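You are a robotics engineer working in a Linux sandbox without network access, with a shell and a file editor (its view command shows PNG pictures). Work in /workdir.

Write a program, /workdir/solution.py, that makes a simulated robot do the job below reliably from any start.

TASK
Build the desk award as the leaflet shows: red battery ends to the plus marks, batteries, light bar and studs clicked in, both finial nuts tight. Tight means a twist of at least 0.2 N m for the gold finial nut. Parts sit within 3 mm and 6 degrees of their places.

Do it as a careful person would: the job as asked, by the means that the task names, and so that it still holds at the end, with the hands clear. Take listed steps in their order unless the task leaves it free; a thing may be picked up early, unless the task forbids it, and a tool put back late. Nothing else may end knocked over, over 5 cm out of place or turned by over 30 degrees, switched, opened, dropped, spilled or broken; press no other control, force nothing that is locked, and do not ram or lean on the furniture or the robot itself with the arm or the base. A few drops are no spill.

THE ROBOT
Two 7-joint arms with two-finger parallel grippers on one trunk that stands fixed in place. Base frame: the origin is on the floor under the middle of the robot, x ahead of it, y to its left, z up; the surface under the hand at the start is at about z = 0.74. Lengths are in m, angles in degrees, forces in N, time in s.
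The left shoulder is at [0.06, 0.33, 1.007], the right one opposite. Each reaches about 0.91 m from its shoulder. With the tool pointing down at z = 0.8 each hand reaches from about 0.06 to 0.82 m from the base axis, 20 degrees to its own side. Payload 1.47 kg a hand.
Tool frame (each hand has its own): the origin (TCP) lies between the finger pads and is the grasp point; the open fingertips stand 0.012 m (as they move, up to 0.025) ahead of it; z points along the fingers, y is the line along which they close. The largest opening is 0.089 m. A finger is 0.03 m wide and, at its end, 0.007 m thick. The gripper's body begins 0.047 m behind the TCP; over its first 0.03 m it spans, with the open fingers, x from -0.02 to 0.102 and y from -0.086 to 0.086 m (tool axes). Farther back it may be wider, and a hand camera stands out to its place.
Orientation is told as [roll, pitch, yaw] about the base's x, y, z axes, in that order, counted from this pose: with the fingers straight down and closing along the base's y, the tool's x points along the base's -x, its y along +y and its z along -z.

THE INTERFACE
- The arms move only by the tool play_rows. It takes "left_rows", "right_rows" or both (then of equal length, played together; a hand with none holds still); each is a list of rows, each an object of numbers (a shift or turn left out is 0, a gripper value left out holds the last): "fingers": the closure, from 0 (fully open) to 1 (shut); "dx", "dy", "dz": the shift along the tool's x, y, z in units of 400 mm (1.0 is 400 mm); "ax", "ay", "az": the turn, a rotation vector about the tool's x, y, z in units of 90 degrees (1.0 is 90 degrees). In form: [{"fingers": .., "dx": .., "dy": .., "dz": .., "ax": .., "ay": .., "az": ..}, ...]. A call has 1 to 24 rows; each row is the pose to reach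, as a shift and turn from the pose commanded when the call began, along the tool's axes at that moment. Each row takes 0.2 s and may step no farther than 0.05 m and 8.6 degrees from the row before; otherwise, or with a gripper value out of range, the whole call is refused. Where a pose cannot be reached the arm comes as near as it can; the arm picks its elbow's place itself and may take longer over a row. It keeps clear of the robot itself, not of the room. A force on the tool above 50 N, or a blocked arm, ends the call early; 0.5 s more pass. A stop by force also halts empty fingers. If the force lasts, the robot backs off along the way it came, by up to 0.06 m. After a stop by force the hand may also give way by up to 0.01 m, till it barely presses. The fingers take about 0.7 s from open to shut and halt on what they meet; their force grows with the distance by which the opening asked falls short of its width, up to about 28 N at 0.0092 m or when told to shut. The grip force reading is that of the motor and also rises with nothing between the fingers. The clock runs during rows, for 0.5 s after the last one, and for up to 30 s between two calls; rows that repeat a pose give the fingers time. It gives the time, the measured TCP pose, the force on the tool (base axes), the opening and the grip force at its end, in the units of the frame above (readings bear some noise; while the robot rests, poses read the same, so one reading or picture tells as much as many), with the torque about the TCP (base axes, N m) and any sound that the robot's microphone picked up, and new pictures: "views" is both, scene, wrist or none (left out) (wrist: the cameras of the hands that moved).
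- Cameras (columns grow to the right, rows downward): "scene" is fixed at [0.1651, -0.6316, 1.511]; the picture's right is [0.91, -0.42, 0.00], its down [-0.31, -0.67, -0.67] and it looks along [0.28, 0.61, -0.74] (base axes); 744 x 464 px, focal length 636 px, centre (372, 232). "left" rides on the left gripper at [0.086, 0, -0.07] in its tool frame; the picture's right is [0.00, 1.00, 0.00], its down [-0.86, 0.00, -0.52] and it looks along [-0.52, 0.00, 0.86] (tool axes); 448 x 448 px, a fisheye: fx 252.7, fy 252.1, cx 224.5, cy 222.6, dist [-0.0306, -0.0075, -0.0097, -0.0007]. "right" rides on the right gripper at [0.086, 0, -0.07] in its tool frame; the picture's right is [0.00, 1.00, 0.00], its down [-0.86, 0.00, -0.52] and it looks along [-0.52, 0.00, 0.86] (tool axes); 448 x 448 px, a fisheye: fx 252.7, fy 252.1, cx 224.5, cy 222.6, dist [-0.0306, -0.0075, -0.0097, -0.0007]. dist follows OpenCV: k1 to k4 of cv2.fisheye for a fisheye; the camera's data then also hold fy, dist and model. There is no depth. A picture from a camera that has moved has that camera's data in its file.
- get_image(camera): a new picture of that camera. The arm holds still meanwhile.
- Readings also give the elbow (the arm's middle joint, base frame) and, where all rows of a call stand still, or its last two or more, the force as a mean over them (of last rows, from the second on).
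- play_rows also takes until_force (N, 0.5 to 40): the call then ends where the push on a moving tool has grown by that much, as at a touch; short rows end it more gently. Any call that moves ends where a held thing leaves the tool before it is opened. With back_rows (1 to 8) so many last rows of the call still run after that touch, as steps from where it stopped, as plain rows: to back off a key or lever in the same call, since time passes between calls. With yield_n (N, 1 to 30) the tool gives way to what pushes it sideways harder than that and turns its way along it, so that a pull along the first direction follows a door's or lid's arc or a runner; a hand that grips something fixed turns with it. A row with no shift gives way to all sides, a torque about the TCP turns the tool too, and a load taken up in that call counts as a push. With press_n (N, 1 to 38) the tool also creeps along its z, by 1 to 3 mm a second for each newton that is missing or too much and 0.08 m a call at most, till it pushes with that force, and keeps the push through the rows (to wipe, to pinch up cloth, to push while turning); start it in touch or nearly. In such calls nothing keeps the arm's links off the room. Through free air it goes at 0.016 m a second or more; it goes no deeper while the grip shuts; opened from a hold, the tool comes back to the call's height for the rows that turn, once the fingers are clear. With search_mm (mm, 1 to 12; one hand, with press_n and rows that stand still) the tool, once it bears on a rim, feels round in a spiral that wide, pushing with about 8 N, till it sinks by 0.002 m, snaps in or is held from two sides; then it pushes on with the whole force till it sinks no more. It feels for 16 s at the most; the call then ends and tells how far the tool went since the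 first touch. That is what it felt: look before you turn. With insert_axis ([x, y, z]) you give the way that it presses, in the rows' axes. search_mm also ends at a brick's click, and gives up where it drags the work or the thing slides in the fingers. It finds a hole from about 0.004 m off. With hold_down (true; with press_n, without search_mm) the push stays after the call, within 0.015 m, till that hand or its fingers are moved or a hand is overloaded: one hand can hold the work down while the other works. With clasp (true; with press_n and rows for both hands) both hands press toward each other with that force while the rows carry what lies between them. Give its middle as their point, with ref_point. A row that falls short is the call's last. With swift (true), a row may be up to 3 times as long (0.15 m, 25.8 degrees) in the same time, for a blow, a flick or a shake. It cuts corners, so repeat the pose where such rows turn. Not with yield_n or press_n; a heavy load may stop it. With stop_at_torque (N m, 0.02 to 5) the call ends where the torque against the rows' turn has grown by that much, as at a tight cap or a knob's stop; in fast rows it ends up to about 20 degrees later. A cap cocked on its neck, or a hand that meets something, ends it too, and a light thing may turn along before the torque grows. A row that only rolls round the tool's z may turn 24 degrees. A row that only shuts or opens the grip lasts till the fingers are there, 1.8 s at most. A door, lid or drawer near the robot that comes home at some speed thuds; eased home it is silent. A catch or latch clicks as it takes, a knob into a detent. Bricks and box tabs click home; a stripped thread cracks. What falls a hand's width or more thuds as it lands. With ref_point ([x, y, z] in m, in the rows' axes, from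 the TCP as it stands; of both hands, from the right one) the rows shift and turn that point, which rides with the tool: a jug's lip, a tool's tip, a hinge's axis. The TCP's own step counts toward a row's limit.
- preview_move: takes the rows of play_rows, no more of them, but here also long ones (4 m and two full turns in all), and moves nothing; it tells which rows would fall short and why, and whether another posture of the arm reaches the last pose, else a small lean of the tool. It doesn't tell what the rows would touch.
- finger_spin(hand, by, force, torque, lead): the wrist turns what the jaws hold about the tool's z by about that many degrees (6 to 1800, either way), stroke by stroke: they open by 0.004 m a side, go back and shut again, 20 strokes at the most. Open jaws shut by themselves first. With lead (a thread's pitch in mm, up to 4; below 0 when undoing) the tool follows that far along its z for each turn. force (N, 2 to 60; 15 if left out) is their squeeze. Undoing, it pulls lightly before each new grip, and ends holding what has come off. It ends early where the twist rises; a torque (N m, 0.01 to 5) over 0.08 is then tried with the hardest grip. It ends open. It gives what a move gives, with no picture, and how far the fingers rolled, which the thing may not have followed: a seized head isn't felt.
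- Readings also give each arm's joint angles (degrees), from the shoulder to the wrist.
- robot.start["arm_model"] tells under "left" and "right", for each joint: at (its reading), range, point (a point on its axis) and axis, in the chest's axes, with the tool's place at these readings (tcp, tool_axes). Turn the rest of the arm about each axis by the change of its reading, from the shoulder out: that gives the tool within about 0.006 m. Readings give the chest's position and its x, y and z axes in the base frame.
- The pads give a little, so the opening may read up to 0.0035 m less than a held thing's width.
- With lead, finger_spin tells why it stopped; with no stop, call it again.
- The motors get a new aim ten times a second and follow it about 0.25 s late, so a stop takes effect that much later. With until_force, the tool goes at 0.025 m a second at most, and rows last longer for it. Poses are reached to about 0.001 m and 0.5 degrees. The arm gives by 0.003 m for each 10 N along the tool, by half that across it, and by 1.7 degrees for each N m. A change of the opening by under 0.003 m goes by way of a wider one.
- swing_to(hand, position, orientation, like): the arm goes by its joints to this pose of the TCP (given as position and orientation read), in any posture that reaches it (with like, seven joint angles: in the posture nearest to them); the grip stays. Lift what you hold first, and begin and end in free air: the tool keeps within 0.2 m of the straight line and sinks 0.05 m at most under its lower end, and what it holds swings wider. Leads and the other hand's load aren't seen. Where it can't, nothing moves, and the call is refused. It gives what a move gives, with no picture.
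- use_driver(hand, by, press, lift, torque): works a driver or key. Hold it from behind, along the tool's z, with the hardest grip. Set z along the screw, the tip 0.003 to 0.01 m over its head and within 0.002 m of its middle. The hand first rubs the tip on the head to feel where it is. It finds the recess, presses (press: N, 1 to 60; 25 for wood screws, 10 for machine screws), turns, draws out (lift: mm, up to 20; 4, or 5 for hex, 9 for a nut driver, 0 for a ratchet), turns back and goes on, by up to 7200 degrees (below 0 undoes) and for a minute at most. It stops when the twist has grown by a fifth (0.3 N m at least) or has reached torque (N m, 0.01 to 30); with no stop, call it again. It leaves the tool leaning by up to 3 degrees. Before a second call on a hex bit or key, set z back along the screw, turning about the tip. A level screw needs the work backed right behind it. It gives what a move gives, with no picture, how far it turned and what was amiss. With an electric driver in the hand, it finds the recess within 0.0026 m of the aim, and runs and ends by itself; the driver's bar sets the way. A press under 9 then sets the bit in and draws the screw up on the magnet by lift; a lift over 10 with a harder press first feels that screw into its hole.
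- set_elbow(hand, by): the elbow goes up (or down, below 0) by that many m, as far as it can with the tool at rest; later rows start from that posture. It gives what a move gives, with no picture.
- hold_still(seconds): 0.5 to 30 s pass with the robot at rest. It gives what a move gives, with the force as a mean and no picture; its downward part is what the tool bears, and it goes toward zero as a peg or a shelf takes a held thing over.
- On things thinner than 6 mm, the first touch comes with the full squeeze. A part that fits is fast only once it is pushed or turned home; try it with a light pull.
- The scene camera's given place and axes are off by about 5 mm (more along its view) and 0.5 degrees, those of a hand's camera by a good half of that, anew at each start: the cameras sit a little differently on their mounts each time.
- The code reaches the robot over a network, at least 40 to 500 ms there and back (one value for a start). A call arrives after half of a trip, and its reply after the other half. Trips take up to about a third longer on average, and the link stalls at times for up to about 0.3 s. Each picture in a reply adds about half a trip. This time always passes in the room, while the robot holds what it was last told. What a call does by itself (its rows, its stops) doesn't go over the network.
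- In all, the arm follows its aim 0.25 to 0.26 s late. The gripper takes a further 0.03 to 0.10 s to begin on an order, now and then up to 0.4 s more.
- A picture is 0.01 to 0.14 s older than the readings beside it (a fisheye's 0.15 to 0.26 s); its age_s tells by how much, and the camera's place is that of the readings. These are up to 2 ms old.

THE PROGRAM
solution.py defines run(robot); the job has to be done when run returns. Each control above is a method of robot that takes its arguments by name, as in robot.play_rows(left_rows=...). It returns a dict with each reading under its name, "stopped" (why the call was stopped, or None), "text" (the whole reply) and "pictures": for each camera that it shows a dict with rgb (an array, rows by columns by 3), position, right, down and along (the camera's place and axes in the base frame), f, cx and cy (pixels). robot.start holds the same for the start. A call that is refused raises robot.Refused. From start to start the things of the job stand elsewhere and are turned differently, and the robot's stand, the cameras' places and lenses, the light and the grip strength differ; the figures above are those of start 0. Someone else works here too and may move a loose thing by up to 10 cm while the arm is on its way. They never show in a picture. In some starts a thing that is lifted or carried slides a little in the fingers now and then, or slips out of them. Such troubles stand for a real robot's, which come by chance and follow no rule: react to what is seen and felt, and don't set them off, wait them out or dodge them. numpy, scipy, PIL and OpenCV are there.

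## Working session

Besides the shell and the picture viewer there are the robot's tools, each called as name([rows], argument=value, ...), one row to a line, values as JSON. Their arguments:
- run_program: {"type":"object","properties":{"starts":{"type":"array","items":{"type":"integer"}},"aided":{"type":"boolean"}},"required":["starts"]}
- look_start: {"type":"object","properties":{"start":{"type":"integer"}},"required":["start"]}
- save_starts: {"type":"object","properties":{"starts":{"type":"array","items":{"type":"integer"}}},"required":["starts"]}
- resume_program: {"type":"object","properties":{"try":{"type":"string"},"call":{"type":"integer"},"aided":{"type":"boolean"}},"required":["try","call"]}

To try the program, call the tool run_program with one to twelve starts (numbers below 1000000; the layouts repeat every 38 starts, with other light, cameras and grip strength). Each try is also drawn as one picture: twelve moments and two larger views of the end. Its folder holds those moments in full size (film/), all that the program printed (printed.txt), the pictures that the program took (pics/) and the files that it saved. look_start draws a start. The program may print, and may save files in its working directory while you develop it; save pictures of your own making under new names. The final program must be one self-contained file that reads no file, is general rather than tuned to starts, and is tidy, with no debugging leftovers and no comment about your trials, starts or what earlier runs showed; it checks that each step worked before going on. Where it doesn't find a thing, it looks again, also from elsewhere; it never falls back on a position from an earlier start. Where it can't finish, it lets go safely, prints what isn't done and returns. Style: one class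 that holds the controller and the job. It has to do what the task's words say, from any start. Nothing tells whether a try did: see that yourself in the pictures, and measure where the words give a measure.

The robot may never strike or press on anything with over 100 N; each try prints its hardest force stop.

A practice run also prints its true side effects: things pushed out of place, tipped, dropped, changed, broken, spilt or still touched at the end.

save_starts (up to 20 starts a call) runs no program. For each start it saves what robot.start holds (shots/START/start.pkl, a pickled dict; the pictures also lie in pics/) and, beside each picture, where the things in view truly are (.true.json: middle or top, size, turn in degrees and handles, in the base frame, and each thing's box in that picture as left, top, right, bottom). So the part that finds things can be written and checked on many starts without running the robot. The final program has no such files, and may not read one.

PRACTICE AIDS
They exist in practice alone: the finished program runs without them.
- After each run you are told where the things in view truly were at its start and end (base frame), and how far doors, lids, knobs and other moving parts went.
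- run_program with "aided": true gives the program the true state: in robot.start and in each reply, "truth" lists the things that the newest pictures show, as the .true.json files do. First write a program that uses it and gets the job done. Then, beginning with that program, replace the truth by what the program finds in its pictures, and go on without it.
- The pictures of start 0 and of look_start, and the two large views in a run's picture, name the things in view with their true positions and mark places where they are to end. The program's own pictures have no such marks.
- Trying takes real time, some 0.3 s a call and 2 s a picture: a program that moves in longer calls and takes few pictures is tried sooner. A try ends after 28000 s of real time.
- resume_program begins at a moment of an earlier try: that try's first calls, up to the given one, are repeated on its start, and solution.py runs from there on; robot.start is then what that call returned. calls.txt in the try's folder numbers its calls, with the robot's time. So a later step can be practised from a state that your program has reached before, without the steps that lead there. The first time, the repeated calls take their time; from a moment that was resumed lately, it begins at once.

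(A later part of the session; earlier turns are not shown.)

```bash
cd /workdir && cat src/a_geom.py
```

```text
"""Builds the desk award with both arms, guided by the two hand cameras.

Lengths are in mm and angles in degrees; a pose is a 4 x 4 matrix in the robot's base frame.
"""

import functools
import itertools
import math
from types import SimpleNamespace

import cv2
import numpy as np
from scipy.spatial import ConvexHull
from scipy.spatial.transform import Rotation

X, Y, Z = np.eye(3)


# ---------------------------------------------------------------- poses

def frame(position=(0, 0, 0), turn=(0, 0, 0)):
    pose = np.eye(4)
    pose[:3, :3] = cv2.Rodrigues(np.radians(np.array(turn, float)))[0]
    pose[:3, 3] = position
    return pose


def turn_of(pose):
    return Rotation.from_matrix(pose[:3, :3]).as_rotvec(degrees=True)


def inverse(pose):
    back = np.eye(4)
    back[:3, :3] = pose[:3, :3].T
    back[:3, 3] = -pose[:3, 3] @ pose[:3, :3]
    return back


def carry(pose, points):
    """The points, given in the frame of one pose or of a stack of poses, in the outer frame."""
    points = np.asarray(points, float)
    shift = pose[..., None, :3, 3] if points.ndim > 1 else pose[..., :3, 3]
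    return points @ np.swapaxes(pose[..., :3, :3], -1, -2) + shift


def moved(pose, shift):
    pose = pose.copy()
    pose[..., :3, 3] += shift
    return pose


def length(vectors):
    return np.sqrt(np.sum(np.square(vectors), axis=-1))


def unit(vectors):
    return vectors / (length(vectors)[..., None] + 1e-12)


def wrap(angle):
    return (angle + 180) % 360 - 180


def bearing(vector):
    return np.degrees(np.arctan2(vector[..., 1], vector[..., 0]))


def slant(vectors):
    """The angle between unit vectors and straight up."""
    return np.degrees(np.arccos(np.clip(vectors[..., 2], -1, 1)))


def turn_between(start, end):
    """The shortest turn that takes one unit vector to another."""
    return unit(np.cross(start, end) + 1e-9 * X) * np.degrees(np.arccos(np.clip(start @ end, -1, 1)))


def tool_pose(position, heading, lean=(0, 0, 0)):
    """A tool that points down with its camera toward the heading, and is then leaned."""
    return frame(position, lean) @ frame(turn=heading * Z) @ frame(turn=180 * X)


def heading_and_lean(tool):
    lean = turn_between(Z, -tool[:3, 2])
    return float(bearing(frame(turn=-lean)[:3, :3] @ tool[:3, 0])), lean


# ---------------------------------------------------------------- shapes

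GREEN, RED, BLUE, GOLD, MAPLE, WALNUT, WHITE, DARK, STEEL = range(9)


def convex(corners, colour=-1):
    corners = np.array(corners, float)
    hull = ConvexHull(corners)
    normals = hull.equations[:, :3]
    edges = [(*corners[np.delete(hull.simplices[i], k)], normals[i], normals[j])
             for i, beside in enumerate(hull.neighbors) for k, j in enumerate(beside)
             if j > i and normals[i] @ normals[j] < 0.9999]
    rim = np.vstack([corners] + [np.linspace(a, b, int(length(b - a) / 20) + 2)[1:-1] for a, b, *_ in edges])
    return SimpleNamespace(colour=colour, planes=np.unique(hull.equations.round(5), axis=0), edges=edges,
                           corners=corners, rim=rim, triangles=corners[hull.simplices], normals=normals)


def prism(outline, span, colour=-1, axis=2):
    return convex([np.insert(np.array(point, float), axis, end) for point in outline for end in span], colour)


def box(xs, ys, zs, colour=-1):
    return prism([(x, y) for x in xs for y in ys], zs, colour)


def slab(xs, ys, zs, colour):
    """A box with all its edges bevelled by 1 mm."""
    return convex([corner + (1 - face) * (-1) ** np.array(ends) for face in (X, Y, Z) for ends in np.ndindex(2, 2, 2)
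                   for corner in [np.array([span[end] for span, end in zip((xs, ys, zs), ends)])]], colour)


def circle(radius, centre=(0, 0), sides=24):
    angles = np.radians(np.arange(sides) * 360 / sides)
    return np.stack([np.cos(angles), np.sin(angles)], 1) * radius + centre


def star(outer, inner, centre, span, colour, axis):
    tips, notches = circle(outer, sides=10)[:, ::-1], circle(inner, sides=10)[:, ::-1]
    return [prism(np.array([tips[k], notches[k - 1], notches[k + 1], -0.3 * notches[k]]) + centre, span, colour, axis)
            for k in range(0, 10, 2)]


def around(centre, size):
    return centre - size / 2, centre + size / 2


def material(solid, points):
    """The colour of the stuff at each point, or -1 for air."""
    found = np.full(points.shape[:-1], -1)
    for block in solid.blocks + solid.hollows:
        found[(points @ block.planes[:, :3].T + block.planes[:, 3]).max(-1) < 0] = block.colour
    return found


def shape(blocks, hollows=(), step=3.0):
    """A union of convex blocks less convex hollows, with points sampled on its faces and its edges."""
    solid = SimpleNamespace(blocks=list(blocks), hollows=list(hollows))
    faces, edges = [], []
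    for block in solid.blocks + solid.hollows:
        sign = 1 if block.colour >= 0 else -1
        for (a, b, c), normal in zip(block.triangles, block.normals):
            count = math.ceil(length(np.cross(b - a, c - a)) / step ** 2)
            u, v = (np.outer([0.754878, 0.569840], np.arange(count) + len(faces)) + 0.5) % 1
            u, v = np.where(u + v > 1, [1 - u, 1 - v], [u, v])
            faces += [[a + i * (b - a) + j * (c - a), sign * normal] for i, j in zip(u, v)]
        for a, b, one, other in block.edges:
            count = max(3 if length(b - a) > 3.5 else 1, round(length(b - a) / step))
            edges += [[a + (b - a) * (k + 0.5) / count, unit(b - a), sign * one, sign * other] for k in range(count)]
    skin, normals = np.array(faces).transpose(1, 0, 2)
    colours = material(solid, skin - 0.05 * normals)
    bare = (colours >= 0) & (material(solid, skin + 0.05 * normals) < 0)
    solid.skin, solid.normals, solid.colours = skin[bare], normals[bare], colours[bare]
    solid.outer = np.flatnonzero(material(SimpleNamespace(blocks=solid.blocks, hollows=[]), solid.skin + 0.05 * solid.normals) < 0)
    solid.area = len(solid.outer) * step ** 2 / 2

    points, tangents, one, other = np.array(edges).transpose(1, 0, 2)
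    ring = circle(1, sides=24)[1::2]
    ring = ring[:, :1] * one[:, None] + ring[:, 1:] * np.cross(tangents, one)[:, None]
    stuff = material(solid, points[:, None] + 0.3 * ring)
    air = (stuff < 0).sum(1)
    rounded = np.sum(one * other, 1) > 0.8
    two_coloured = stuff.max(1) != np.where(stuff < 0, 99, stuff).min(1)
    real = (air > 0) & (air < 12) & ((air != 6) | two_coloured | rounded)
    real[np.setdiff1d(np.arange(len(points)), np.unique(points.round(1), axis=0, return_index=True)[1])] = False
    solid.edge, solid.tangent, solid.rounded = points[real], tangents[real], rounded[real]
    solid.sides = np.stack([one, other], 1)[real]
    solid.outward = unit(np.sum(ring * (stuff < 0)[..., None], 1))[real]
    solid.cloud = np.vstack([solid.skin[::2], solid.edge])
    corners = np.vstack([block.corners for block in solid.blocks])
    solid.corners = corners[ConvexHull(corners).vertices]
    solid.bounds = np.stack([corners.min(0), corners.max(0)])
    return solid


# ---------------------------------------------------------------- the kit

def half_turns(*axes):
    return [frame()] + [frame(turn=180 * axis) for axis in axes]


def steps_about(axis, count):
    return [frame(turn=axis * 360 * k / count) for k in range(count)]


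def shifts(*distances):
    return [frame(sign * distance * X) for distance in distances for sign in (-1, 1)]


def pinch(axis, width, spots, bites, fitting=True):
    """Grips across an axis of a part: the pads cover one of the spots, their tips a bite past it."""
    return SimpleNamespace(axis=np.array(axis, float), width=width, spots=spots, bites=bites, fitting=fitting)


def marks(normal, spots, aside, contrast, weight):
    """Spots on the face with this normal that are darker, by at least the contrast, than the places aside from them."""
    return SimpleNamespace(normal=normal, points=np.array(spots) + np.outer([0, *aside], X)[:, None], contrast=contrast, weight=weight)


def kit():
    """The parts, each about its middle with x along its length, z up and its front toward -y."""
    along = lambda z, *xs: [(x, 0, z) for x in xs]
    level = lambda angle: (math.cos(math.radians(angle)), math.sin(math.radians(angle)), 0)
    part = lambda solid, alike, pinches, **more: SimpleNamespace(
        **{'solid': solid, 'alike': alike, 'pinches': pinches, 'tilts': 31, 'centred': False, 'rolls': (0,), 'clicks': 0,
           'slack': 1.8, 'spins': 0, 'guises': [frame()], 'tumbles': (), 'flips': [], 'marks': [],
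           'rights_itself': 0, 'in_grooves': False, **more})
    return {
        'battery': part(
            shape([prism(circle(7), (-25, 13), GREEN, 0), prism(circle(7), (13, 24.2), RED, 0)], step=2.5),
            steps_about(X, 60), [pinch(Y, 14, along(0, 0), (4, 2.5)), pinch(Y, 14, along(0, -14, 14), (4, 2), False),
                                 pinch(X, 50, [(0, 0, 0), (0, 2.5, 0)], (4, 1.5), False)],
            tilts=9, centred=True, clicks=12, spins=X),
        'cover': part(
            shape([box((-108, 108), (-28, 28), (-6.5, 5.5), MAPLE)]
                  + [box((-99, 99), around(y, 4), (-11.5, -6), MAPLE) for y in (-21, 21)]
                  + [prism(circle(2, (x, 0), 12), (5, 11.5), STEEL) for x in (-50, 0, 50)], step=6),
            half_turns(Z), [pinch(Y, 56, along(0, 0, -25, 25), (4, 2)), pinch(Y, 56, along(0, -55, 55), (4,), False),
                            pinch(Z, 17, along(-3, -25, 25, -75, 75), (-2,), False)],
            guises=half_turns(X) + shifts(3, 6, 10, 15)),
        'stud': part(
            shape([prism(circle(11.8), (-5.5, 5.7), BLUE)] + star(10.3, 5.1, (0, 0), (4, 6.6), GOLD, 2),
                  [prism(circle(2.5, sides=12), (-5.5, 2))], step=2),
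            steps_about(Z, 5), [pinch(level(angle), 24, along(0, 0), (3.8, 2, -0.7)) for angle in range(0, 36, 9)],
            clicks=10, spins=Z, rights_itself=35, tumbles=(180,),
            guises=[flip @ turn for flip in half_turns(X) for turn in steps_about(Z, 20)[:4]]),
        'light bar': part(
            shape([box((-54, 54), (-7.5, 7.5), (-8, 8), WHITE)]
                  + [box(around(x, 4.5), around(0, 4.5), (7, 8), GOLD) for x in range(-42, 43, 14)], step=4),
            half_turns(Z), [pinch(Y, 15, along(4, 18, 15, 21), (2.5, 1.5)), pinch(Y, 15, along(2, 0, -38, 38), (6, 2, -0.5), False),
                            pinch(Z, 16, along(0, -38, 38), (4, 1, -2), False)]
            + [pinch(unit(Z + side * Y), 21, along(0, -20, 20), (2.5, 1.2), False) for side in (-1, 1)],
            tilts=1, centred=True, rolls=(-6, 6), clicks=22, slack=3.5,
            guises=[frame()] + shifts(14) + [frame(-3 * Z, roll * X) for roll in (-30, 30, 45)],
            flips=steps_about(X, 4), marks=[marks(Z, along(8, *range(-42, 43, 14)), (-6, 6), 0.08, 1)]),
        'pillar': part(
            shape([box((-13, 13), (-13, 13), (-60, 60), MAPLE)],
                  [box((7, 13), (-3.6, 3.6), (-60, 60)), prism(circle(3.7, sides=12), (-60, 60))], step=4),
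            half_turns(X), [pinch(axis, 26, [(0, 0, 40)], (14, 22, 8)) for axis in (Y, X)]
            + [pinch(axis, 26, [(0, 0, -40), (0, 0, 0)], (8,), False) for axis in (Y, X)],
            guises=steps_about(Z, 12)),
        'blue panel': part(
            shape([slab((-67.5, 67.5), (-2, 4), (-35, 35), BLUE),
                   prism([(-38, -17), (-38, 21), (-6, 2)], (-3.8, -1), GOLD, 1)]
                  + [box(around(x, 10), (-3.8, -1), (-16.7, 21), GOLD) for x in (10, 29)], step=5),
            [frame()], [pinch(Y, 8, along(25, 0, -20, 20), (12, 6)), pinch(Z, 70, along(0, -45, 45), (2.8, 1.5), False)],
            in_grooves=True, guises=[frame(Y) @ flip @ frame(-Y) for flip in half_turns(X, Y, Z)] + shifts(3, 6, 10)),
        'rail': part(
            shape([box((-60.4, 60.4), (-8, 8), (-6.5, 6.5), WALNUT), slab((-67.5, 67.5), (-3, 3), (-6.5, 6.5), WALNUT)], step=4),
            half_turns(Z), [pinch(Y, 16, along(0, 0, -20, 20), (4, 1)), pinch(Y, 16, along(0, -44, 44), (4,), False),
                            pinch(Z, 13, along(0, -44, 44), (5,), False)],
            in_grooves=True, guises=steps_about(X, 4)[:2] + shifts(3, 7, 11), flips=half_turns(X)),
        'name panel': part(
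            shape([slab((-67.5, 67.5), (-3, 3), (-10.5, 10.5), GOLD)], step=4),
            half_turns(Z), [pinch(Y, 6, along(4, 0, -20, 20), (9, 3)), pinch(Y, 6, along(0, -48, 48), (7,), False),
                            pinch(Z, 21, along(0, -48, 48, -36, 36), (2, 0.8), False)],
            in_grooves=True, flips=half_turns(X),
            guises=[frame(turn=roll * X) for roll in (0, -30, -15, 15, 30)] + shifts(2, 4, 7, 10, 14),
            marks=[marks(y * Y, [(3.5 * y, 3 * y, z) for z in (-2, 0, 2, 4)], [-7 * y], 0.05, 0.35) for y in (-1, 1)]),
        'beam': part(
            shape([box((-98, 98), (-15, 15), (-7, 7), WALNUT)],
                  [box((-10.6, 10.6), (-5.7, 5.7), (-3, 7))] + [prism(circle(3.7, (x, 0), 12), (-7, 7)) for x in (-75, 75)], step=4),
            half_turns(Z), [pinch(Y, 30, along(0, 0, -20, 20), (4.5, 2)), pinch(Y, 30, along(0, -60, 60), (4.5,), False),
                            pinch(Z, 14, along(0, -60, 60), (8,), False)],
            guises=half_turns(X) + shifts(3, 6, 10, 15)),
        'crest': part(
            shape(star(27, 12.5, (0, 4.5), (-5, 5), GOLD, 1)
                  + [box((-9.5, 9.5), (-5, 5), (-31.5, -19), GOLD), box((-5, 5), (-5, 5), (-20, 0), GOLD)], step=2.5),
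            half_turns(Z), [pinch(Y, 10, along(8, 0), (8, 2)), pinch(Y, 10, along(11, -15, 15) + along(-24, 0), (6, 2), False),
                            pinch(X, 18, along(-28, 0), (3.5,), False), pinch(Z, 62, along(0, 0), (3.5,), False)]),
        'nut': part(
            shape([convex([(*point, z) for radius, z in ((13.5, -14), (13.5, 2), (2, 14.2))
                           for point in circle(radius, sides=12)], GOLD)],
                  [prism(circle(3.5, sides=12), (-14, -2))], step=2),
            steps_about(Z, 36), [pinch(Y, 26.5, along(-6, 0), (5, 1.5))], tilts=1, centred=True, slack=7.7, spins=Z,
            rights_itself=30, tumbles=(0, 22, 90, 133)),
    }


def award_base():
    """The base and its two rods, about the middle of its top face."""
    return shape(
        [box((-60, 60), (-115, 115), (-30, 0), WALNUT), box(around(-8.6, 12.6), (-85, 85), (-18, -16.5), WHITE)]
        + [prism(circle(ROD_RADIUS, (31, y), 12), (-6, 137), STEEL) for y in (-75, 75)],
        [box(around(-26, 48), (-100, 100), (-16.5, 0)), box(around(31, 16.5), (-55, 55), (-6, 0))]
        + [box(around(31, 28), around(y, 28), (-5, 0)) for y in (-75, 75)], step=6)


def tray():
    """What is fixed to the mat round the base: pegs, stands, corner stops and pins."""
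    blocks = [box(around(x + side, 5), around(y, 8), (-30, -22), MAPLE)
              for x in (-70, -120, -170) for side in (-10, 10) for y in (-176, -214)]
    blocks += [box(around(x + side, 8), around(y, span), (-30, top), MAPLE)
               for x, y, span, apart, top in ((5, 250, 100, 7.5, -22), (75, 250, 100, 7.5, -18), (25, -330, 30, 9.5, -20))
               for side in (-apart, apart)]
    blocks += [box((x * sx, 70.5 * sx), (y * sy, 125.5 * sy), (-30, -22), MAPLE)
               for sx in (-1, 1) for sy in (-1, 1) for x, y in ((60.5, 90.5), (35.5, 115.5))]
    blocks += [prism(circle(3, (80, y), 12), (-30, -13), STEEL) for y in (-190, -260)]
    return shape(blocks, step=5)


def leaflet():
    """The leaflet on its stand, behind the base."""
    return shape([prism([(124, -30), (276, 232), (322, -30)], (-345, 79), WHITE, 1)], step=60)


# The leaflet's steps: the part, its place from the middle of the base's top face, its turn about the upright.
STEPS = (
    [('battery', (-26, y, -9.5), -90) for y in (0, 57, -57)]
    + [('cover', (-26, 0, 6.5), -90)]
    + [('stud', (-26, y, 17.5), -90) for y in (0, 50, -50)]
    + [('light bar', (31, 0, 2), -90), ('pillar', (31, 75, 55), -90), ('pillar', (31, -75, 55), 90),
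       ('blue panel', (31, 0, 44.5), -90), ('rail', (31, 0, 86.5), -90), ('name panel', (31, 0, 103.5), -90),
       ('beam', (31, 0, 122), -90), ('crest', (31, 0, 150.5), -90)]
    + [('nut', (31, y, 143), -90) for y in (75, -75)])

TIGHT, THREAD_PITCH, THINNEST = 0.3, 1.0, 6
RODS, ROD_RADIUS = np.array([(31, y, z) for y in (-75, 75) for z in range(137, -30, -3)]), 2.75
BASE_TOP, MAT_TOP, TABLE_TOP = 779.0, 749.0, 740.0
MAT = ((-210, 320), (-368, 368))
LEAFLET = SimpleNamespace(foot=127, ys=(-343, 77), run=149, rise=257)
MAP_CORNER, MAP_SIZE = np.array([100, -680]), (800, 1340)
MARGINS = np.array([1, 3, 6, 14])

# ---------------------------------------------------------------- the robot

HANDS = ('left', 'right')
SIDE = {'left': 1, 'right': -1}
SHOULDER = {hand: np.array([60.0, 330 * SIDE[hand], 1007]) for hand in HANDS}
REST = {hand: np.array([310.0, 500 * SIDE[hand], 1030]) for hand in HANDS}
OTHER = {'left': 'right', 'right': 'left'}
MEETING = (420, 0, 1000)
WIDEST = 88.8
CAMERA = np.array([86.0, 0, -70])


def tip_reach(opening):
    """How far the fingertips stand ahead of the TCP."""
    return math.sqrt(55 ** 2 - (opening / 2 - 9.0) ** 2) - 30.0


def hand_boxes(opening, shut=None):
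    """Boxes (low and high corner, for y >= 0) round a hand whose fingers may close from opening to shut."""
    shut = opening if shut is None else shut
    inner, outer, tip, back = shut / 2, opening / 2, tip_reach(shut), tip_reach(opening)
    swing = math.asin((outer - 9.0) / 55) + math.radians(25)
    return np.array([
        [(-15, inner, back - 9), (15, outer + 7, tip)],
        [(-15, inner, back - 36), (15, outer + 14, tip - 9)],
        [(-18, inner, back - 52), (18, outer + 24, tip - 32)],
        [(-18, inner, back - 70), (18, outer + 34, tip - 50)],
        [(-20, 20, -100), (20, 44 + 48 * math.sin(swing), -82 + 48 * math.cos(swing))],
        [(-24, -1, -80), (24, 42, -47)],
        [(-37, -1, -150), (37, 54, -70)],
        [(-56, -1, -123), (-30, 30, -82)],
        [(72, -1, -102), (112, 13, -64)],
        [(36, -1, -130), (80, 4, -85)],
        [(-55, -1, -330), (55, 55, -150)]], float)


@functools.lru_cache(64)
def hand_points(opening, shut, coarse=False):
    """Points on the faces of the hand's boxes; coarse: only on the fingertips and the outer corners."""
    points = []
    steps = (5, 99, 99, 99, 99, 99, 99, 99, 99, 99, 999) if coarse else (3, 5, 6, 6, 6, 6, 7, 6, 5, 4, 14)
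    for (low, high), step in zip(hand_boxes(opening, shut), steps):
        axes = [np.linspace(a, b, math.ceil((b - a) / step) + 1) for a, b in zip(low, high)]
        grid = np.stack(np.meshgrid(*axes), -1).reshape(-1, 3)
        outer = (grid[:, 2] == high[2]) if coarse else (grid == high).any(1) | (grid == low)[:, :2].any(1)
        points.append(grid[outer & (grid[:, 1] >= -1)])
    points = np.vstack(points)
    return np.vstack([points, points * (1, -1, 1)])


def gap(boxes, pose, points):
    """How near the points come to the boxes of a hand at this pose."""
    x, y, z = carry(inverse(pose), points).T
    apart = [np.maximum(boxes[:, 0, k, None] - values, values - boxes[:, 1, k, None])
             for k, values in enumerate((x, np.abs(y), z))]
    return float(np.maximum(np.maximum(apart[0], apart[1]), apart[2]).min())


def leeway(relief, points):
    """The least height of the points over each layer of a height map."""
    x = np.clip((points[..., 0] - MAP_CORNER[0] + 0.5).astype(int), 0, MAP_SIZE[0] - 1)
    y = np.clip((points[..., 1] - MAP_CORNER[1] + 0.5).astype(int), 0, MAP_SIZE[1] - 1)
    return (points[..., 2] - 0.1 * relief.reshape(len(relief), -1)[:, x * MAP_SIZE[1] + y]).min(-1)
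```

```bash
cd /workdir && cat src/b_motion.py src/i_job.py src/z_run.py
```

```text
class AwardBuilder:
    """Finds the parts, plans the grips and builds the award; a setback is raised as RuntimeError."""

    def __init__(self, robot):
        self.robot = robot
        self.setbacks = RuntimeError, ValueError, robot.Refused
        self.state = robot.start
        self.kit = kit()
        self.base = SimpleNamespace(name='base', solid=award_base(), pose=None)
        self.tray, self.leaflet = tray(), leaflet()
        self.loose, self.placed, self.spots = [], [], []
        self.held = dict.fromkeys(HANDS)
        self.mount = {hand: np.zeros(6) for hand in HANDS}
        self.cast = dict.fromkeys(HANDS)
        self.random = np.random.default_rng(0)
        self.grips = {name: self.list_grips(kind) for name, kind in self.kit.items()}
        self.heard = ''
        self.failed = {hand: [] for hand in HANDS}
        self.intent = None

    # ------------------------------------------------------------ moving

    def call(self, control, **arguments):
        reply = getattr(self.robot, control)(**arguments)
        if 'left_position' in reply:
            self.state = reply
        self.heard += ' %s' % reply.get('heard', '')
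        return reply

    def tool(self, hand):
        pose = frame(1000 * np.array(self.state[hand + '_position']))
        turn = Rotation.from_euler('xyz', self.state[hand + '_orientation'], degrees=True)
        pose[:3, :3] = turn.as_matrix() * (-1, 1, -1)
        return pose

    def opening(self, hand):
        return float(np.clip(1000 * self.state[hand + '_grip_width'], 0, WIDEST))

    def play(self, hand, poses, opening=None, stride=45, **options):
        """Takes the tool through the poses along straight lines and returns the last reply."""
        poses, views = list(poses), options.pop('views', None)
        while poses:
            here = last = self.tool(hand)
            rows = []
            while poses and len(rows) < 24:
                shift, turn = poses[0][:3, 3] - last[:3, 3], turn_of(inverse(last) @ poses[0])
                count = math.ceil(max(length(shift) / stride, length(turn) / 8, 1) - 1e-6)
                last = poses.pop(0) if count == 1 else moved(last @ frame(turn=turn / count), shift / count)
                step = inverse(here) @ last
                values = [*step[:3, 3] / 400, *turn_of(step) / 90]
                rows.append(dict(zip(('dx', 'dy', 'dz', 'ax', 'ay', 'az'), map(float, values))))
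                if opening is not None:
                    rows[-1]['fingers'] = float(np.clip(1 - opening / WIDEST, 0, 1))
            if views and not poses:
                options['views'] = views
            reply = self.call('play_rows', **{hand + '_rows': rows}, **options)
            headway = inverse(here) @ self.tool(hand)
            if reply['stopped'] or poses and length(headway[:3, 3]) + length(turn_of(headway)) < 1:
                break
        return reply

    def go(self, hand, poses, opening=None, **options):
        """Plays a move through free air and makes sure that it has arrived."""
        reply = self.play(hand, poses, opening, **options)
        if reply['stopped']:
            raise RuntimeError(reply['stopped'])
        miss = inverse(self.tool(hand)) @ poses[-1]
        if length(miss[:3, 3]) > 15 or length(turn_of(miss)) > 5:
            self.failed[hand].append(poses[-1])
            raise RuntimeError('the %s arm falls short' % hand)
        return reply

    def settle(self, hand, target, within=0.35):
        for _ in range(4):
            miss = inverse(self.tool(hand)) @ target
            if np.abs(miss[:3, 3]).max() < within and np.abs(turn_of(miss)).max() < within:
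                break
            self.go(hand, [target] * 3, stride=15)

    def twist(self, hand):
        """The heading of the camera, counted from straight away from the shoulder, as the wrist is wound."""
        tool = self.tool(hand)
        joint = SIDE[hand] * self.state[hand + '_joint angles'][6]
        return joint + wrap(heading_and_lean(tool)[0] - bearing(tool[:3, 3] - SHOULDER[hand]) - joint)

    def arc(self, hand, target):
        """Poses from here to the target that go round the shoulder and never wind the wrist past its stop."""
        ends = []
        for pose in (self.tool(hand), target):
            heading, lean = heading_and_lean(pose)
            out = pose[:3, 3] - SHOULDER[hand]
            ends.append(np.array([length(out[:2]), bearing(out), out[2], wrap(heading - bearing(out)), *lean]))
        ends[0][3] = self.twist(hand)
        change = ends[1] - ends[0]
        distance = math.hypot(change[0], math.radians(change[1]) * max(ends[0][0], ends[1][0]))
        count = math.ceil(max(distance / 40, (abs(change[1] + change[3]) + length(change[4:])) / 7.5, 1))
        return [tool_pose(SHOULDER[hand] + carry(frame(turn=around_z * Z), (radius, 0, z)), around_z + twist, lean)
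                for radius, around_z, z, twist, *lean in np.linspace(*ends, count + 1)]

    def outline(self, hand, opening=None):
        """Points on the hand and on what it holds, in the tool's frame."""
        now, load = round(self.opening(hand)), self.held[hand]
        then = now if opening is None else round(opening)
        points = hand_points(max(now, then), min(now, then))
        return np.vstack([points, carry(load.grip, load.solid.cloud)]) if load else points

    def travel(self, hand, target, opening=None, **options):
        """Goes to the target over whatever stands in the way, rising and sinking upright at the ends."""
        relief, points, way = self.relief()[-1:], self.outline(hand, opening), self.arc(hand, target)
        needed = np.array([pose[2, 3] - min(0, leeway(relief, carry(pose, points))[0]) for pose in way])
        apart = np.abs(np.subtract.outer(range(len(way)), range(len(way))))
        heights = (needed - 22 * np.maximum(apart - (len(way) > 3), 0)).max(1)
        over = [moved(pose, (height - pose[2, 3]) * Z) for pose, height in zip(way, heights)]
        if abs(self.state[hand + '_joint angles'][2]) > 22:
            self.go(hand, [over[0]] * 2)
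            self.call('set_elbow', hand=hand, by=0.3)
        elif heights[0] > way[0][2, 3] + 1:
            over.insert(0, over[0])
        if heights[-1] > target[2, 3] + 1:
            drop = heights[-1] - target[2, 3]
            over += [moved(target, rest * Z) for rest in np.linspace(drop, 0, math.ceil(drop / 25) + 1)]
        return self.go(hand, over[1:] + [target] * 3, opening, **options)

    def park(self, hand):
        rest = tool_pose(REST[hand], 0)
        if length(self.tool(hand)[:3, 3] - rest[:3, 3]) > 40:
            self.travel(hand, rest)

    def unwind(self, hand):
        """Brings an arm whose shoulder has wound up back to its usual posture, high over the bench."""
        if np.abs(self.state[hand + '_joint angles'])[[0, 2]].max() > 110:
            self.play(hand, [moved(self.tool(hand), (REST[hand][2] + 30 - self.tool(hand)[2, 3]) * Z)])
            if self.tool(hand)[2, 3] > REST[hand][2] - 20:
                self.call('swing_to', hand=hand, position=(REST[hand] / 1000).tolist(), orientation=[0, 0, 180],
                          like=[-30, -35, 0, 137, 0, 77, -30])

    def use(self, hand):
        """Gets an arm ready for work and the other one out of its way."""
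        self.park(OTHER[hand])
        self.unwind(hand)


    # ------------------------------------------------------------ the job

    def survey(self):
        """Finds the base, learns from it how the cameras sit on the hands, and finds the parts."""
        for ahead in (0, 40, -25):
            views = [view for hand in HANDS for view in self.survey_views(hand, ahead)]
            self.cast = {hand: mat_tint([view for view in views if view.hand == hand]) for hand in HANDS}
            if self.find_base(views) > 0.3:
                break
            self.base.pose, self.mount = None, {hand: np.zeros(6) for hand in HANDS}
        else:
            raise RuntimeError('the base is not to be seen')
        views += [view for hand in HANDS[::-1] for view in self.base_views(hand)]
        self.fit_edges(self.base, views, (10, 10, 0.1, 0.01, 0.01, 1), (9, 8, 7, 6, 5, 4, 3, 2, 2, 1.5, 1.5), mounts=True)
        self.gather(views)

    def seek(self, name):
        """Looks for lost parts where they were last known, and all over the bench if none of this kind is left."""
        while self.spots and self.missing():
            self.review(self.views_over(self.spots.pop()))
        self.spots = []
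        for hand in HANDS[::SIDE['left' if name in ('cover', 'rail', 'name panel', 'blue panel') else 'right']]:
            if not any(part.name == name for part in self.loose):
                self.review(self.survey_views(hand))
        for x, y in ((-170, 0), (0, 0), (-130, 300), (-130, -300), (120, 330), (60, -450)):
            if not any(part.name == name for part in self.loose):
                self.review(self.views_over(carry(self.base.pose, (x, y, -30))))

    def follow_base(self, hand):
        """Measures the base anew; if the mat has been pushed, all that is on it moves along on the map."""
        def move_to(pose):
            self.base.pose = pose
            for part, place in zip(on_mat, places):
                part.pose = pose @ place

        def fitted(thing, spread, reaches):
            trial = SimpleNamespace(solid=thing.solid, pose=thing.pose)
            self.fit_edges(trial, views, spread, reaches, instead_of=thing)
            return trial

        views, poses, scores = self.base_views(hand), [self.base.pose], []
        on_mat = [part for part in self.loose if self.ground(part.pose[:3, 3]) > TABLE_TOP] + self.placed
        places = [inverse(self.base.pose) @ part.pose for part in on_mat]
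        for shift in itertools.product((0, -10, 10), (0, -10, 10), [0]):
            move_to(moved(poses[0], shift))
            poses.append(fitted(self.base, (5, 5, 0.1, 0.01, 0.01, 1.5), (8, 6, 4, 3, 2, 1.5)).pose)
        for pose in poses:
            move_to(pose)
            scores.append(np.mean([fitted(thing, [0.2] * 6, (1.5,)).fit for thing in [self.base] * 3 + self.placed]))
        scores[0] += 0.13
        move_to(poses[np.argmax(scores)])

    def recover(self):
        """After a setback: puts back what is still in hand, notes what is lost, and gets the hand clear."""
        plan = self.intent
        if not plan:
            return
        hand, load = plan.hand, self.held[plan.hand]
        at_base = length((self.tool(hand) - self.base.pose)[:2, 3]) < 130
        self.failed[hand] += [pose @ plan.grip for pose in plan.poses]
        if load:
            self.play(hand, [self.tool(hand)] * 4, opening=0)
        lost = load and self.has_lost(hand)
        if load and not lost:
            self.set_down(hand, plan.poses[0], plan.openings[0], 70)
        else:
            self.held[hand] = None
            self.spots += [self.tool(hand)[:3, 3]] if lost else []
            self.play(hand, [self.tool(hand)] * 4, max(plan.openings[1], self.opening(hand)))
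            self.back_off(hand)
        self.intent = None
        if at_base and not lost:
            self.follow_base(hand)

    def carry_out(self, step):
        """Does one step of the leaflet, trying again after setbacks."""
        self.failed, trouble = {hand: [] for hand in HANDS}, None
        if self.kit[step[0]].clicks:
            self.heard = ''
        for _ in range(16):
            try:
                self.recover()
                plan = self.study(step)
                if plan.stops[1].kind == 'fit' or self.sits(step, plan.part, 3):
                    return self.fit(step, plan)
                if plan.stops[1].kind == 'sweep':
                    self.sweep(plan)
                else:
                    self.pick(plan)
                    if plan.stops[1].kind == 'offer':
                        plan = self.hand_over(step, plan)
                    if plan.stops[1].kind == 'fit':
                        return self.fit(step, plan)
                    self.set_down(plan.hand, plan.poses[1], plan.openings[1])
                self.intent = None
            except self.setbacks as setback:
                trouble = setback
                self.note(step, setback)
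        raise RuntimeError(trouble or 'the %s cannot be brought to its place' % step[0])

    def note(self, step, setback):
        print('Setback with the %s: %s' % (step[0], str(setback).split(';')[0]))

    def build(self):
        try:
            self.survey()
            while len(self.placed) < len(STEPS):
                self.carry_out(STEPS[len(self.placed)])
            print('The award is built.' if self.has_clicked() else 'Not done: a part has come unclicked under the others.')
        except self.setbacks as trouble:
            print('Stopped: %s. Not done: %s.' % (trouble, ', '.join(step[0] for step in STEPS[len(self.placed):])))
        for tidy_up in [self.recover] + [functools.partial(self.park, hand) for hand in HANDS]:
            try:
                tidy_up()
            except self.setbacks as trouble:
                print('The hands are not both free and at rest: %s' % trouble)


def run(robot):
    AwardBuilder(robot).build()
```

```bash
cd /workdir && cat src/c_plan.py
```

```text
    # ------------------------------------------------------------ planning

    def ground(self, points):
        """The height of the table, the mat or the base under the points."""
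        x, y = (points[..., k] - self.base.pose[k, 3] for k in (0, 1))
        on_mat = (x > MAT[0][0]) & (x < MAT[0][1]) & (y > MAT[1][0]) & (y < MAT[1][1])
        return np.where((np.abs(x) < 56) & (np.abs(y) < 111), BASE_TOP, np.where(on_mat, MAT_TOP, TABLE_TOP))

    def support(self, points):
        """Like the ground, but with the hollows of the base and the low parts that are fitted to it."""
        heights = self.ground(points)
        floors = [(carry(self.base.pose, hollow.corners), 0) for hollow in self.base.solid.hollows]
        tops = [(carry(part.pose, part.solid.blocks[0].corners), 1) for part in self.placed if part.pose[2, 3] < BASE_TOP + 30]
        for corners, end in floors + tops:
            low, high = corners.min(0), corners.max(0)
            inside = (np.abs(points - (low + high) / 2) < (high - low) / 2 + 2 - 4 * end)[..., :2].all(-1)
            heights = np.where(inside, (low, high)[end][2], heights)
        return heights

    def relief(self, *left_out):
        """Height maps of the bench (1 mm cells, in tenths of a mm), with all things grown by each of the margins."""
        layers = np.empty((len(MARGINS), *MAP_SIZE), np.uint16)
        if self.base.pose is None:
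            layers[:, :560], layers[:, 560:] = 9400, 10200
            return layers

        def paint(heights, corners, height):
            cells = (corners[:, :2] - MAP_CORNER)[:, ::-1]
            cv2.fillConvexPoly(heights, cv2.convexHull(np.round(8 * cells).astype(np.int32)), int(10 * height), shift=3)

        def patch(xs, ys):
            return carry(self.base.pose, [(x, y, 0) for x in xs for y in ys])

        floor, heights = np.full(MAP_SIZE, 10 * TABLE_TOP, np.uint16), np.zeros(MAP_SIZE, np.uint16)
        paint(floor, patch(*MAT), MAT_TOP)
        for x in range(0, LEAFLET.run, 3):
            paint(heights, patch((LEAFLET.foot + x, LEAFLET.foot + LEAFLET.run + 30), LEAFLET.ys),
                  MAT_TOP + (x + 3) * LEAFLET.rise / LEAFLET.run)
        paint(heights, carry(self.base.pose, self.base.solid.blocks[0].corners), BASE_TOP)
        paint(heights, patch(around(-26, 54), (-100, 100)), BASE_TOP - 21)
        blocks = [carry(self.base.pose, block.corners) for block in self.tray.blocks + self.base.solid.blocks[2:]]
        blocks += [carry(thing.pose, block.corners) for thing in self.loose + self.placed if not self.is_among(thing, left_out)
                   for block in thing.solid.blocks]
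        for corners in sorted(blocks, key=lambda corners: corners[:, 2].max()):
            paint(heights, corners, corners[:, 2].max())
        for layer, margin in zip(layers, MARGINS):
            things, level = (cv2.dilate(each, np.ones((2 * margin - 1,) * 2, np.uint8)) for each in (heights, floor))
            layer[:] = cv2.max(cv2.add(things, 10 * int(margin) - 5), cv2.add(level, 8 if margin < 10 else 140))
        return layers

    @staticmethod
    def list_grips(kind):
        """Every tool pose, in the part's frame, with which the part can be held."""
        grips = []
        for way in kind.pinches:
            down = np.cross(way.axis, X) if way.axis[2] else -Z
            for angle in list(range(-180, 180, 15)) + [-8, 8]:
                approach = carry(frame(turn=angle * way.axis), down)
                askew = abs((angle + 45) % 90 - 45)
                for closing in (way.axis, -way.axis):
                    turned = np.eye(4)
                    turned[:3, :3] = np.stack([np.cross(closing, approach), closing, approach], 1)
                    grips += [
                        (moved(turned, spot + turned[:3, :3] @ (aside, 0, bite - tip_reach(way.width))), way.width,
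                         way.fitting and abs(angle) <= kind.tilts and not (aside and kind.centred),
                         0.3 * i + 0.9 * k + abs(aside) / (10 if askew > 10 else 5) + askew / 45 + 3 * (askew > 10 and bite < 1.2))
                        for i, spot in enumerate(way.spots) for k, bite in enumerate(way.bites)
                        for aside in (0, -7, 7, -11, 11)]
        poses, widths, fitting, costs = map(np.array, zip(*grips))
        return SimpleNamespace(poses=poses, widths=widths, fitting=fitting, costs=costs)

    @staticmethod
    def rough_grips(part):
        """Grips from above on whatever stands out of a part as it lies; it may turn as the fingers close on it."""
        cloud, grips = part.solid.cloud[::1 + len(part.solid.cloud) // 1000], []
        leans = [(0, 0, 0)] + [tilt * np.append(axis, 0) for axis in circle(1, sides=8) for tilt in (12, 25)]
        for heading, lean in itertools.product(range(0, 180, 10), leans):
            turn = inverse(moved(part.pose, -part.pose[:3, 3])) @ tool_pose((0, 0, 0), heading, lean)
            points = cloud @ turn[:3, :3]
            for x, depth in itertools.product(np.array([0, -0.7, 0.7]) * points[:, 0].max(), (6, 11, 20)):
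                strip = points[np.abs(points[:, 0] - x) < 15]
                tip = strip[:, 2].min() + depth
                strip = strip[strip[:, 2] < tip]
                low, high = strip[:, 1].min(), strip[:, 1].max()
                one, other = strip[strip[:, 1] < low + 0.8].mean(0), strip[strip[:, 1] > high - 0.8].mean(0)
                on_tips = np.count_nonzero(tip - np.array([one[2], other[2]]) < 1.3)
                if 5 < high - low < 72 and on_tips < 2 and length((one - other)[::2]) < high - low:
                    width, middle = 2 * math.ceil((high - low) / 2), (one + other) / 2
                    cost = 3 * on_tips + 6 * length((one - other)[::2]) / width + (abs(middle[0] - x) + length(middle[:2]) / 3 + 30 / depth) / 4
                    grip = turn @ frame((x, (low + high) / 2, tip - tip_reach(width)))
                    grips += [(grip @ twin, width, False, cost) for twin in half_turns(Z)]
        poses, widths, fitting, costs = map(np.array, zip(*grips))
        return SimpleNamespace(poses=poses, widths=widths, fitting=fitting, costs=costs)

    @staticmethod
    def pushes(part, side):
        """Tool poses, listed like grips, that put the shut fingers behind a part to push it to the left or right."""
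        cloud, poses, costs = carry(part.pose, part.solid.cloud), [], []
        middle, rear = cloud.mean(0), (side * cloud[:, 1]).min() - 23
        for heading, tilt, aside, rise in itertools.product((-110, -90, -70, 70, 90, 110), range(0, 26, 4), range(-12, 13, 2), (-1, -4)):
            tip = tool_pose((middle[0] + aside, side * rear, max(middle[2] + rise, MAT_TOP + 3 - rise / 2)), heading, tilt * Y)
            poses.append(inverse(part.pose) @ tip @ frame(-tip_reach(0) * Z))
            costs.append(abs(aside) / 2 + abs(abs(heading) - 90) / 20 + rise / 3)
        return SimpleNamespace(poses=np.array(poses), widths=np.zeros(len(poses)), fitting=np.zeros(len(poses), bool), costs=np.array(costs))

    def strain(self, hand, tools):
        """How awkward these tool poses are for an arm; infinite where it cannot take them."""
        along = tools[..., :3, 2]
        flange = tools[..., :3, 3] - 247 * along - SHOULDER[hand]
        forearm = flange - 200 * Z
        ahead = unit(forearm - np.sum(forearm * along, -1, keepdims=True) * along)
        reach = length(flange - 76 * ahead)
        twist = np.degrees(np.arccos(np.clip(np.sum(ahead * tools[..., :3, 0], -1), -1, 1)))
        bend = np.sum(unit(forearm) * along, -1)
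        across = length(flange[..., :2] + (0, 2 * SHOULDER[hand][1]))
        column = length((carry(tools, [(0, -60, -50), (0, 60, -50), (0, 0, -227)]) - SHOULDER[hand])[..., :2]).min(-1)
        cost = ((np.maximum(twist - 90, 0) / 30) ** 2 + twist / 400 + np.maximum(reach - 610, 0) / 15
                + np.maximum(165 - reach, 0) / 12 + np.maximum(bend - 0.85, 0) * 30 + np.maximum(290 - across, 0) / 20
                + np.maximum(-SIDE[hand] * tools[..., 1, 3] - 50, 0) / 100 + np.maximum(135 - column, 0) / 10)
        impossible = (reach > 641) | (reach < 125) | (twist > 138) | (flange[..., 0] < 40) | (across < 220) | (column < 100)
        return np.where(impossible, np.inf, cost + self.misgivings(hand, tools))

    def misgivings(self, hand, tools):
        """The cost of tool poses like those with which the present step has already gone wrong."""
        count = 0
        for failed in self.failed[hand]:
            near = length(tools[..., :3, 3] - failed[:3, 3]) < 60
            count += near * (0.5 + (np.sum(tools[..., :3, :3] * failed[:3, :3], (-1, -2)) > 2.8))
        return np.minimum(count ** 2 / 3, 8)

    def crowding(self, stop, tool, width):
        """The cost of the nearest obstacle as the hand comes and goes at a stop, and the opening to use there."""
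        rods, best = carry(self.base.pose, RODS), (np.inf, None)
        backs = (0, 20, 45) if stop.kind != 'fit' and slant(-tool[:3, 2]) > 5 else (0,)
        for penalty, spare in ((0, 18), (0.7, 12), (2, 7)) if stop.kind == 'take' else ((0, 9), (0.7, 5)):
            opening, clear = min(round(width + spare), round(WIDEST)), np.ones(3, bool)
            for pose in (tool @ frame(-back * Z) for back in backs if clear[0]):
                clear &= leeway(stop.relief[:3], carry(pose, hand_points(opening, round(width)))) > 0
                clear &= gap(hand_boxes(opening, width), pose, rods) > ROD_RADIUS + 1 + MARGINS[:3]
            best = min(best, (penalty + (np.inf, 3, 0.8, 0)[clear.sum()], opening), key=lambda option: option[0])
            if best[0] <= penalty + 0.7:
                break
        return best

    @staticmethod
    def stop(poses, relief, kind, costs=0, allowed=True, above=45):
        """A place to 'take' a part, 'rest' it, 'offer' it to the other hand, 'sweep' it to or 'fit' it, with what stands near."""
        return SimpleNamespace(poses=np.array(poses), relief=relief, kind=kind, costs=costs, allowed=allowed, above=above)

    def least_costs(self, hand, stop, grips, widths):
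        """The least that each grip can cost with each pose of a stop."""
        tilt = slant(-np.einsum('sij,gj->gsi', stop.poses[:, :3, :3], grips[:, :3, 2]))
        cost = np.full(tilt.shape, np.inf)
        for width in np.unique(widths):
            pairs = np.argwhere((tilt < 66) & (widths == width)[:, None])
            for first in range(0, len(pairs), 2000):
                g, s = pairs[first:first + 2000].T
                tools = stop.poses[s] @ grips[g]
                strain = np.maximum(self.strain(hand, tools), self.strain(hand, moved(tools, stop.above * Z)))
                near = np.flatnonzero(np.isfinite(strain))
                points = carry(tools[near], hand_points(round(width + 5), round(width), True))
                near = near[leeway(stop.relief[:1], points)[0] > 0]
                cost[g[near], s[near]] = strain[near] + (tilt[g[near], s[near]] / (18 if stop.kind == 'fit' else 28)) ** 2
        return cost + stop.costs

    def choose(self, hand, part, stops, limit=30, rough_grips=None):
        """The cheapest grip that works at all the stops, with the part's pose and the opening at each, or None."""
        grips = rough_grips or self.grips[part.name]
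        usable, costs = np.flatnonzero((grips.fitting | (stops[-1].kind != 'fit')) * math.prod(stop.allowed for stop in stops)), []
        for stop in stops:
            cost = self.least_costs(hand, stop, grips.poses[usable], grips.widths[usable])
            kept = np.isfinite(cost).any(1)
            usable, costs = usable[kept], [each[kept] for each in costs + [cost]]
        own = grips.costs[usable]
        hopes, best, patience = own + sum(cost.min(1) for cost in costs), None, 300
        for g in np.argsort(hopes):
            if hopes[g] > limit or patience <= 0:
                break
            patience -= 12 if best else 1
            plan = SimpleNamespace(hand=hand, part=part, stops=stops, grip=grips.poses[usable[g]], cost=own[g],
                                   width=grips.widths[usable[g]], poses=[], openings=[], which=[], rough=bool(rough_grips))
            if gap(hand_boxes(plan.width + 2), plan.grip, part.solid.cloud) < 0.3:
                continue
            for stop, cost in zip(stops, costs):
                least, opening, which = np.inf, None, 0
                for s in np.argsort(cost[g])[:12]:
                    if cost[g, s] < least - 0.3 and plan.cost < limit:
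                        extra, width = self.crowding(stop, stop.poses[s] @ plan.grip, plan.width)
                        if cost[g, s] + extra < least:
                            least, opening, which = cost[g, s] + extra, width, s
                plan.cost += least
                plan.poses.append(stop.poses[which])
                plan.openings.append(opening)
                plan.which.append(which)
            if plan.cost < limit:
                best, limit = plan, plan.cost - 0.2
        return best

    def source(self, part, relief, pose=None):
        """The stop where a part lies; where room is short, a long part may be gripped a little askew."""
        pose, alike = part.pose if pose is None else pose, self.kit[part.name].alike
        rolls = (0, -8, 8, -16, 16) if len(alike) < 3 else (0,)
        poses = [pose @ twin @ frame(turn=roll * X) for twin in alike for roll in rolls]
        return self.stop(poses, relief, 'take', np.tile(np.abs(rolls) / 2, len(alike)))

    def twin_nearest(self, part, pose, target):
        """Of the poses in which a part looks as it does in this one, the nearest to the target."""
        return min((pose @ twin for twin in self.kit[part.name].alike), key=lambda twin: length(turn_of(inverse(twin) @ target)))

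    def seat(self, step, relief):
        """The stop at a part's place in the award."""
        kind = self.kit[step[0]]
        poses = [self.goal(step) @ twin @ frame(turn=roll * X) for twin in kind.alike for roll in kind.rolls]
        return self.stop(poses, relief, 'fit', above=self.entry(step) + 14)

    def goal(self, step):
        return self.base.pose @ frame(step[1], step[2] * Z)

    def entry(self, step):
        """How far above its place a part first meets what guides it there."""
        bottom = step[1][2] + self.kit[step[0]].solid.bounds[0, 2]
        mouth = {'battery': -3, 'cover': 0, 'stud': 18, 'light bar': 0, 'pillar': 137, 'beam': 137, 'crest': 129, 'nut': 137}
        return mouth.get(step[0], 115) - bottom

    def resting_poses(self, part, turned, relief):
        """Poses in which the part, turned so, can be set down on free and level spots between the arms."""
        room = 2 * cv2.distanceTransform((relief[0, ::2, ::2] < 10 * MAT_TOP + 15).astype(np.uint8), cv2.DIST_L2, 5)
        spots = np.array([(x, y, 0.0) for x in range(250, 600, 14) for y in range(-420, 421, 14)])
        poses = []
        for yaw in range(0, 360, 30):
            turn = frame(turn=yaw * Z) @ turned
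            corners = carry(turn, part.solid.corners)
            places = spots[:, None] + carry(turn, part.solid.skin[::len(part.solid.skin) // 40])
            cells = ((places[..., :2] - MAP_CORNER) / 2).astype(int)
            space = room[cells[..., 0], cells[..., 1]].min(1)
            rim = spots[:, None] + [corners.min(0) - 10, corners.max(0) + 10]
            heights = self.ground(rim)
            inward = rim[:, 0, 0] - self.base.pose[0, 3] - MAT[0][0]
            good = (heights[:, 0] == heights[:, 1]) & (space > 14) & (inward > 0)
            merit = np.minimum(space, 50) + np.minimum(inward, 60) / 4 - np.abs(spots[:, 1]) / 12 - np.abs(spots[:, 0] - 350) / 15
            for _ in range(4):
                if good.any():
                    best = np.flatnonzero(good)[merit[good].argmax()]
                    poses.append(moved(turn, spots[best] + (heights[best, 0] - corners[:, 2].min()) * Z))
                    good &= length(spots - spots[best]) > 90
        return np.array(poses).reshape(-1, 4, 4)

    def rest(self, part, relief, turns, costs):
        """The stop for setting a part down turned in one of these ways, each at its cost."""
        poses = [self.resting_poses(part, turn, relief) for turn in turns]
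        return self.stop(np.vstack(poses), relief, 'rest', np.repeat(costs, list(map(len, poses))).astype(float))

    def plan_relay(self, step, part):
        """Plans that set the part down, to stand upright where one of the arms can then take it to its place."""
        relief, kind = self.relief(part), self.kit[part.name]
        source, seat, plans = self.source(part, relief), self.seat(step, relief), []
        tilts = np.unique(np.array([0, 0.5, 1]) * kind.rights_itself * (slant(part.pose[:3, 2]) > 45))
        across = unit(sum(way.axis for way in kind.pinches))
        rest = self.rest(part, relief, [frame(turn=tilt * across) for tilt in tilts], tilts / 10)
        for second in HANDS:
            if not self.choose(second, part, [seat]):
                continue
            handy = [tool_pose(spot + 80 * Z, bearing(spot - SHOULDER[second])) for spot in rest.poses[:, :3, 3]]
            for first in HANDS:
                stop = self.stop(rest.poses, relief, 'rest', rest.costs + self.strain(second, np.array(handy).reshape(-1, 4, 4)))
                for _ in range(4):
                    plan = self.choose(first, part, [source, stop])
                    onward = plan and self.choose(second, part, [self.source(part, relief, self.settled(part, plan.poses[1])), seat])
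                    if onward:
                        plan.cost += onward.cost + 3
                        plans.append(plan)
                    if not plan or onward and onward.cost < 6:
                        break
                    stop = self.stop(stop.poses, relief, 'rest', np.where(np.arange(len(handy)) == plan.which[1], np.inf, stop.costs))
        return plans

    def settled(self, part, pose):
        """The pose after the part has dropped level on to the side that is nearly down."""
        axis = np.abs(pose[2, :3]).argmax()
        level = pose @ frame(turn=turn_between(np.eye(3)[axis] * np.sign(pose[2, axis]), pose[2, :3]))
        level[2, 3] = self.resting_height(part.solid, level)
        return level

    def plan_shift(self, part):
        """Plans that put a part down in the open, facing another way and as near to upright as it can be turned and will then stay."""
        relief, turns, costs = self.relief(part), [frame(), moved(part.pose, -part.pose[:3, 3])], [0, 24]
        sides = [90 * axis for axis in (X, -X, Y, -Y, 2 * X)]
        if self.kit[part.name].rights_itself and part.pose[2, 2] < -0.7:
            sides += [105 * X, 112 * X]
        for turn in [frame(turn=side) for side in sides]:
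            size = np.ptp(carry(turn, part.solid.corners), axis=0)
            if size[2] < 3.6 * size[:2].min():
                turns.append(turn)
                costs.append(6 - 18 * turn[2, 2] ** 3)
        rest = self.rest(part, relief, turns, costs)
        rest.costs += self.random.uniform(0, 2, len(rest.costs)) + 3 * (np.sum(rest.poses[:, :3, :3] * part.pose[:3, :3], (1, 2)) > 1.5)
        rest.poses, rest.costs = np.vstack([rest.poses, moved(rest.poses, 3 * Z)]), np.append(rest.costs, rest.costs + 4)
        return list(filter(None, [self.choose(hand, part, [self.source(part, relief), rest], 50) for hand in HANDS]))

    def plan_clearing(self, part):
        """Plans that move away a loose part which keeps the fingers from this one."""
        for other in sorted(self.loose, key=lambda other: length((other.pose - part.pose)[:3, 3]))[1:4]:
            source = self.source(part, self.relief(part, other))
            near = length(carry(part.pose, part.solid.edge)[:, None] - carry(other.pose, other.solid.edge[::4])).min() < 100
            plans = near and any(self.choose(hand, part, [source]) for hand in HANDS) and self.plan_shift(other)
            if plans:
                return plans
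        return []

    def plan_rescue(self, part, hands=HANDS):
        """Plans that bring a part out of a corner: lifted by any hold that it offers, or else pushed along the back of the base."""
        relief, grips = self.relief(part), self.rough_grips(part)
        source, rest = self.stop([part.pose], relief, 'take'), self.rest(part, relief, [moved(part.pose, -part.pose[:3, 3])], [0])
        plans = [self.choose(hand, part, [source, rest], 40, grips) for hand in hands]
        if not any(plans) and part.pose[0, 3] > self.base.pose[0, 3] + 60:
            for side in (1, -1):
                distance = 150 - side * (part.pose - self.base.pose)[1, 3]
                end = self.stop([moved(part.pose, side * max(distance, 40) * Y)], relief, 'sweep', distance / 30)
                plans += [self.choose(hand, part, [source, end], 40, self.pushes(part, side)) for hand in hands]
        return list(filter(None, plans))

    def plan_offer(self, step, part):
        """Plans that hold a part out by one end, so that the other hand can take it a quarter turn further round."""
        grips, relief, plans = self.grips[part.name].poses, self.relief(part), []
        source, outward = self.source(part, relief), length(np.cross(grips[:, :3, 3], grips[:, :3, 2]))
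        for hand, roll, twin in itertools.product(HANDS, (45, 135), half_turns(Z)):
            pose = frame(MEETING, SIDE[hand] * roll * X) @ twin
            from_its_side = grips[:, :3, 2] @ (unit(-SIDE[hand] * Y - Z) @ pose[:3, :3]) > 0.97
            for least in (40, 30):
                plan = self.choose(hand, part, [source, self.stop([pose], relief, 'offer', roll / 15, from_its_side & (outward > least), 0)])
                taking = plan and self.plan_taking(step, plan)
                if taking:
                    plan.cost += taking.cost + 10 * (taking.stops[-1].kind != 'fit')
                    plans.append(plan)
                    break
        return plans

    def plan_taking(self, step, offer):
        """A plan for the other hand to take an offered part and set it down, if possible with a grip that can also fit it."""
        part, pose, taker = offer.part, offer.poses[1], OTHER[offer.hand]
        grips, relief = self.grips[part.name], self.relief(part)
        giver = carry(offer.grip, hand_points(round(offer.width), round(offer.width)))
        turned = frame(turn=-45 * SIDE[offer.hand] * X) @ moved(pose, -pose[:3, 3])
        free = grips.poses[:, :3, 2] @ turned[2, :3] < -0.995
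        free[free] = [gap(hand_boxes(min(width + 18, WIDEST), width), grip, giver) > 19
                      for grip, width in zip(grips.poses[free], grips.widths[free])]
        stops = [self.stop([pose], relief, 'take', allowed=free, above=0), self.stop(self.resting_poses(part, turned, relief), relief, 'rest')]
        return self.choose(taker, part, stops + [self.seat(step, relief)], 20) or self.choose(taker, part, stops)

    def plan(self, step, parts):
        """How to go on with a step: fit one of the parts at once, or first set it down where that can be done."""
        plans = []
        for part in parts:
            relief = self.relief(part)
            stops = [self.source(part, relief), self.seat(step, relief)]
            plans += filter(None, [self.choose(hand, part, stops) for hand in HANDS])
        for part in parts:
            if min((plan.cost for plan in plans), default=np.inf) > 11:
                plans += self.plan_relay(step, part)
        for part in parts:
            if min((plan.cost for plan in plans), default=np.inf) > 20 and part.pose[2, 2] < 0.7:
                plans += self.plan_offer(step, part)
            plans = plans or self.plan_shift(part) or self.plan_clearing(part) or self.plan_rescue(part)
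        return min(plans, key=lambda plan: plan.cost, default=None)
```

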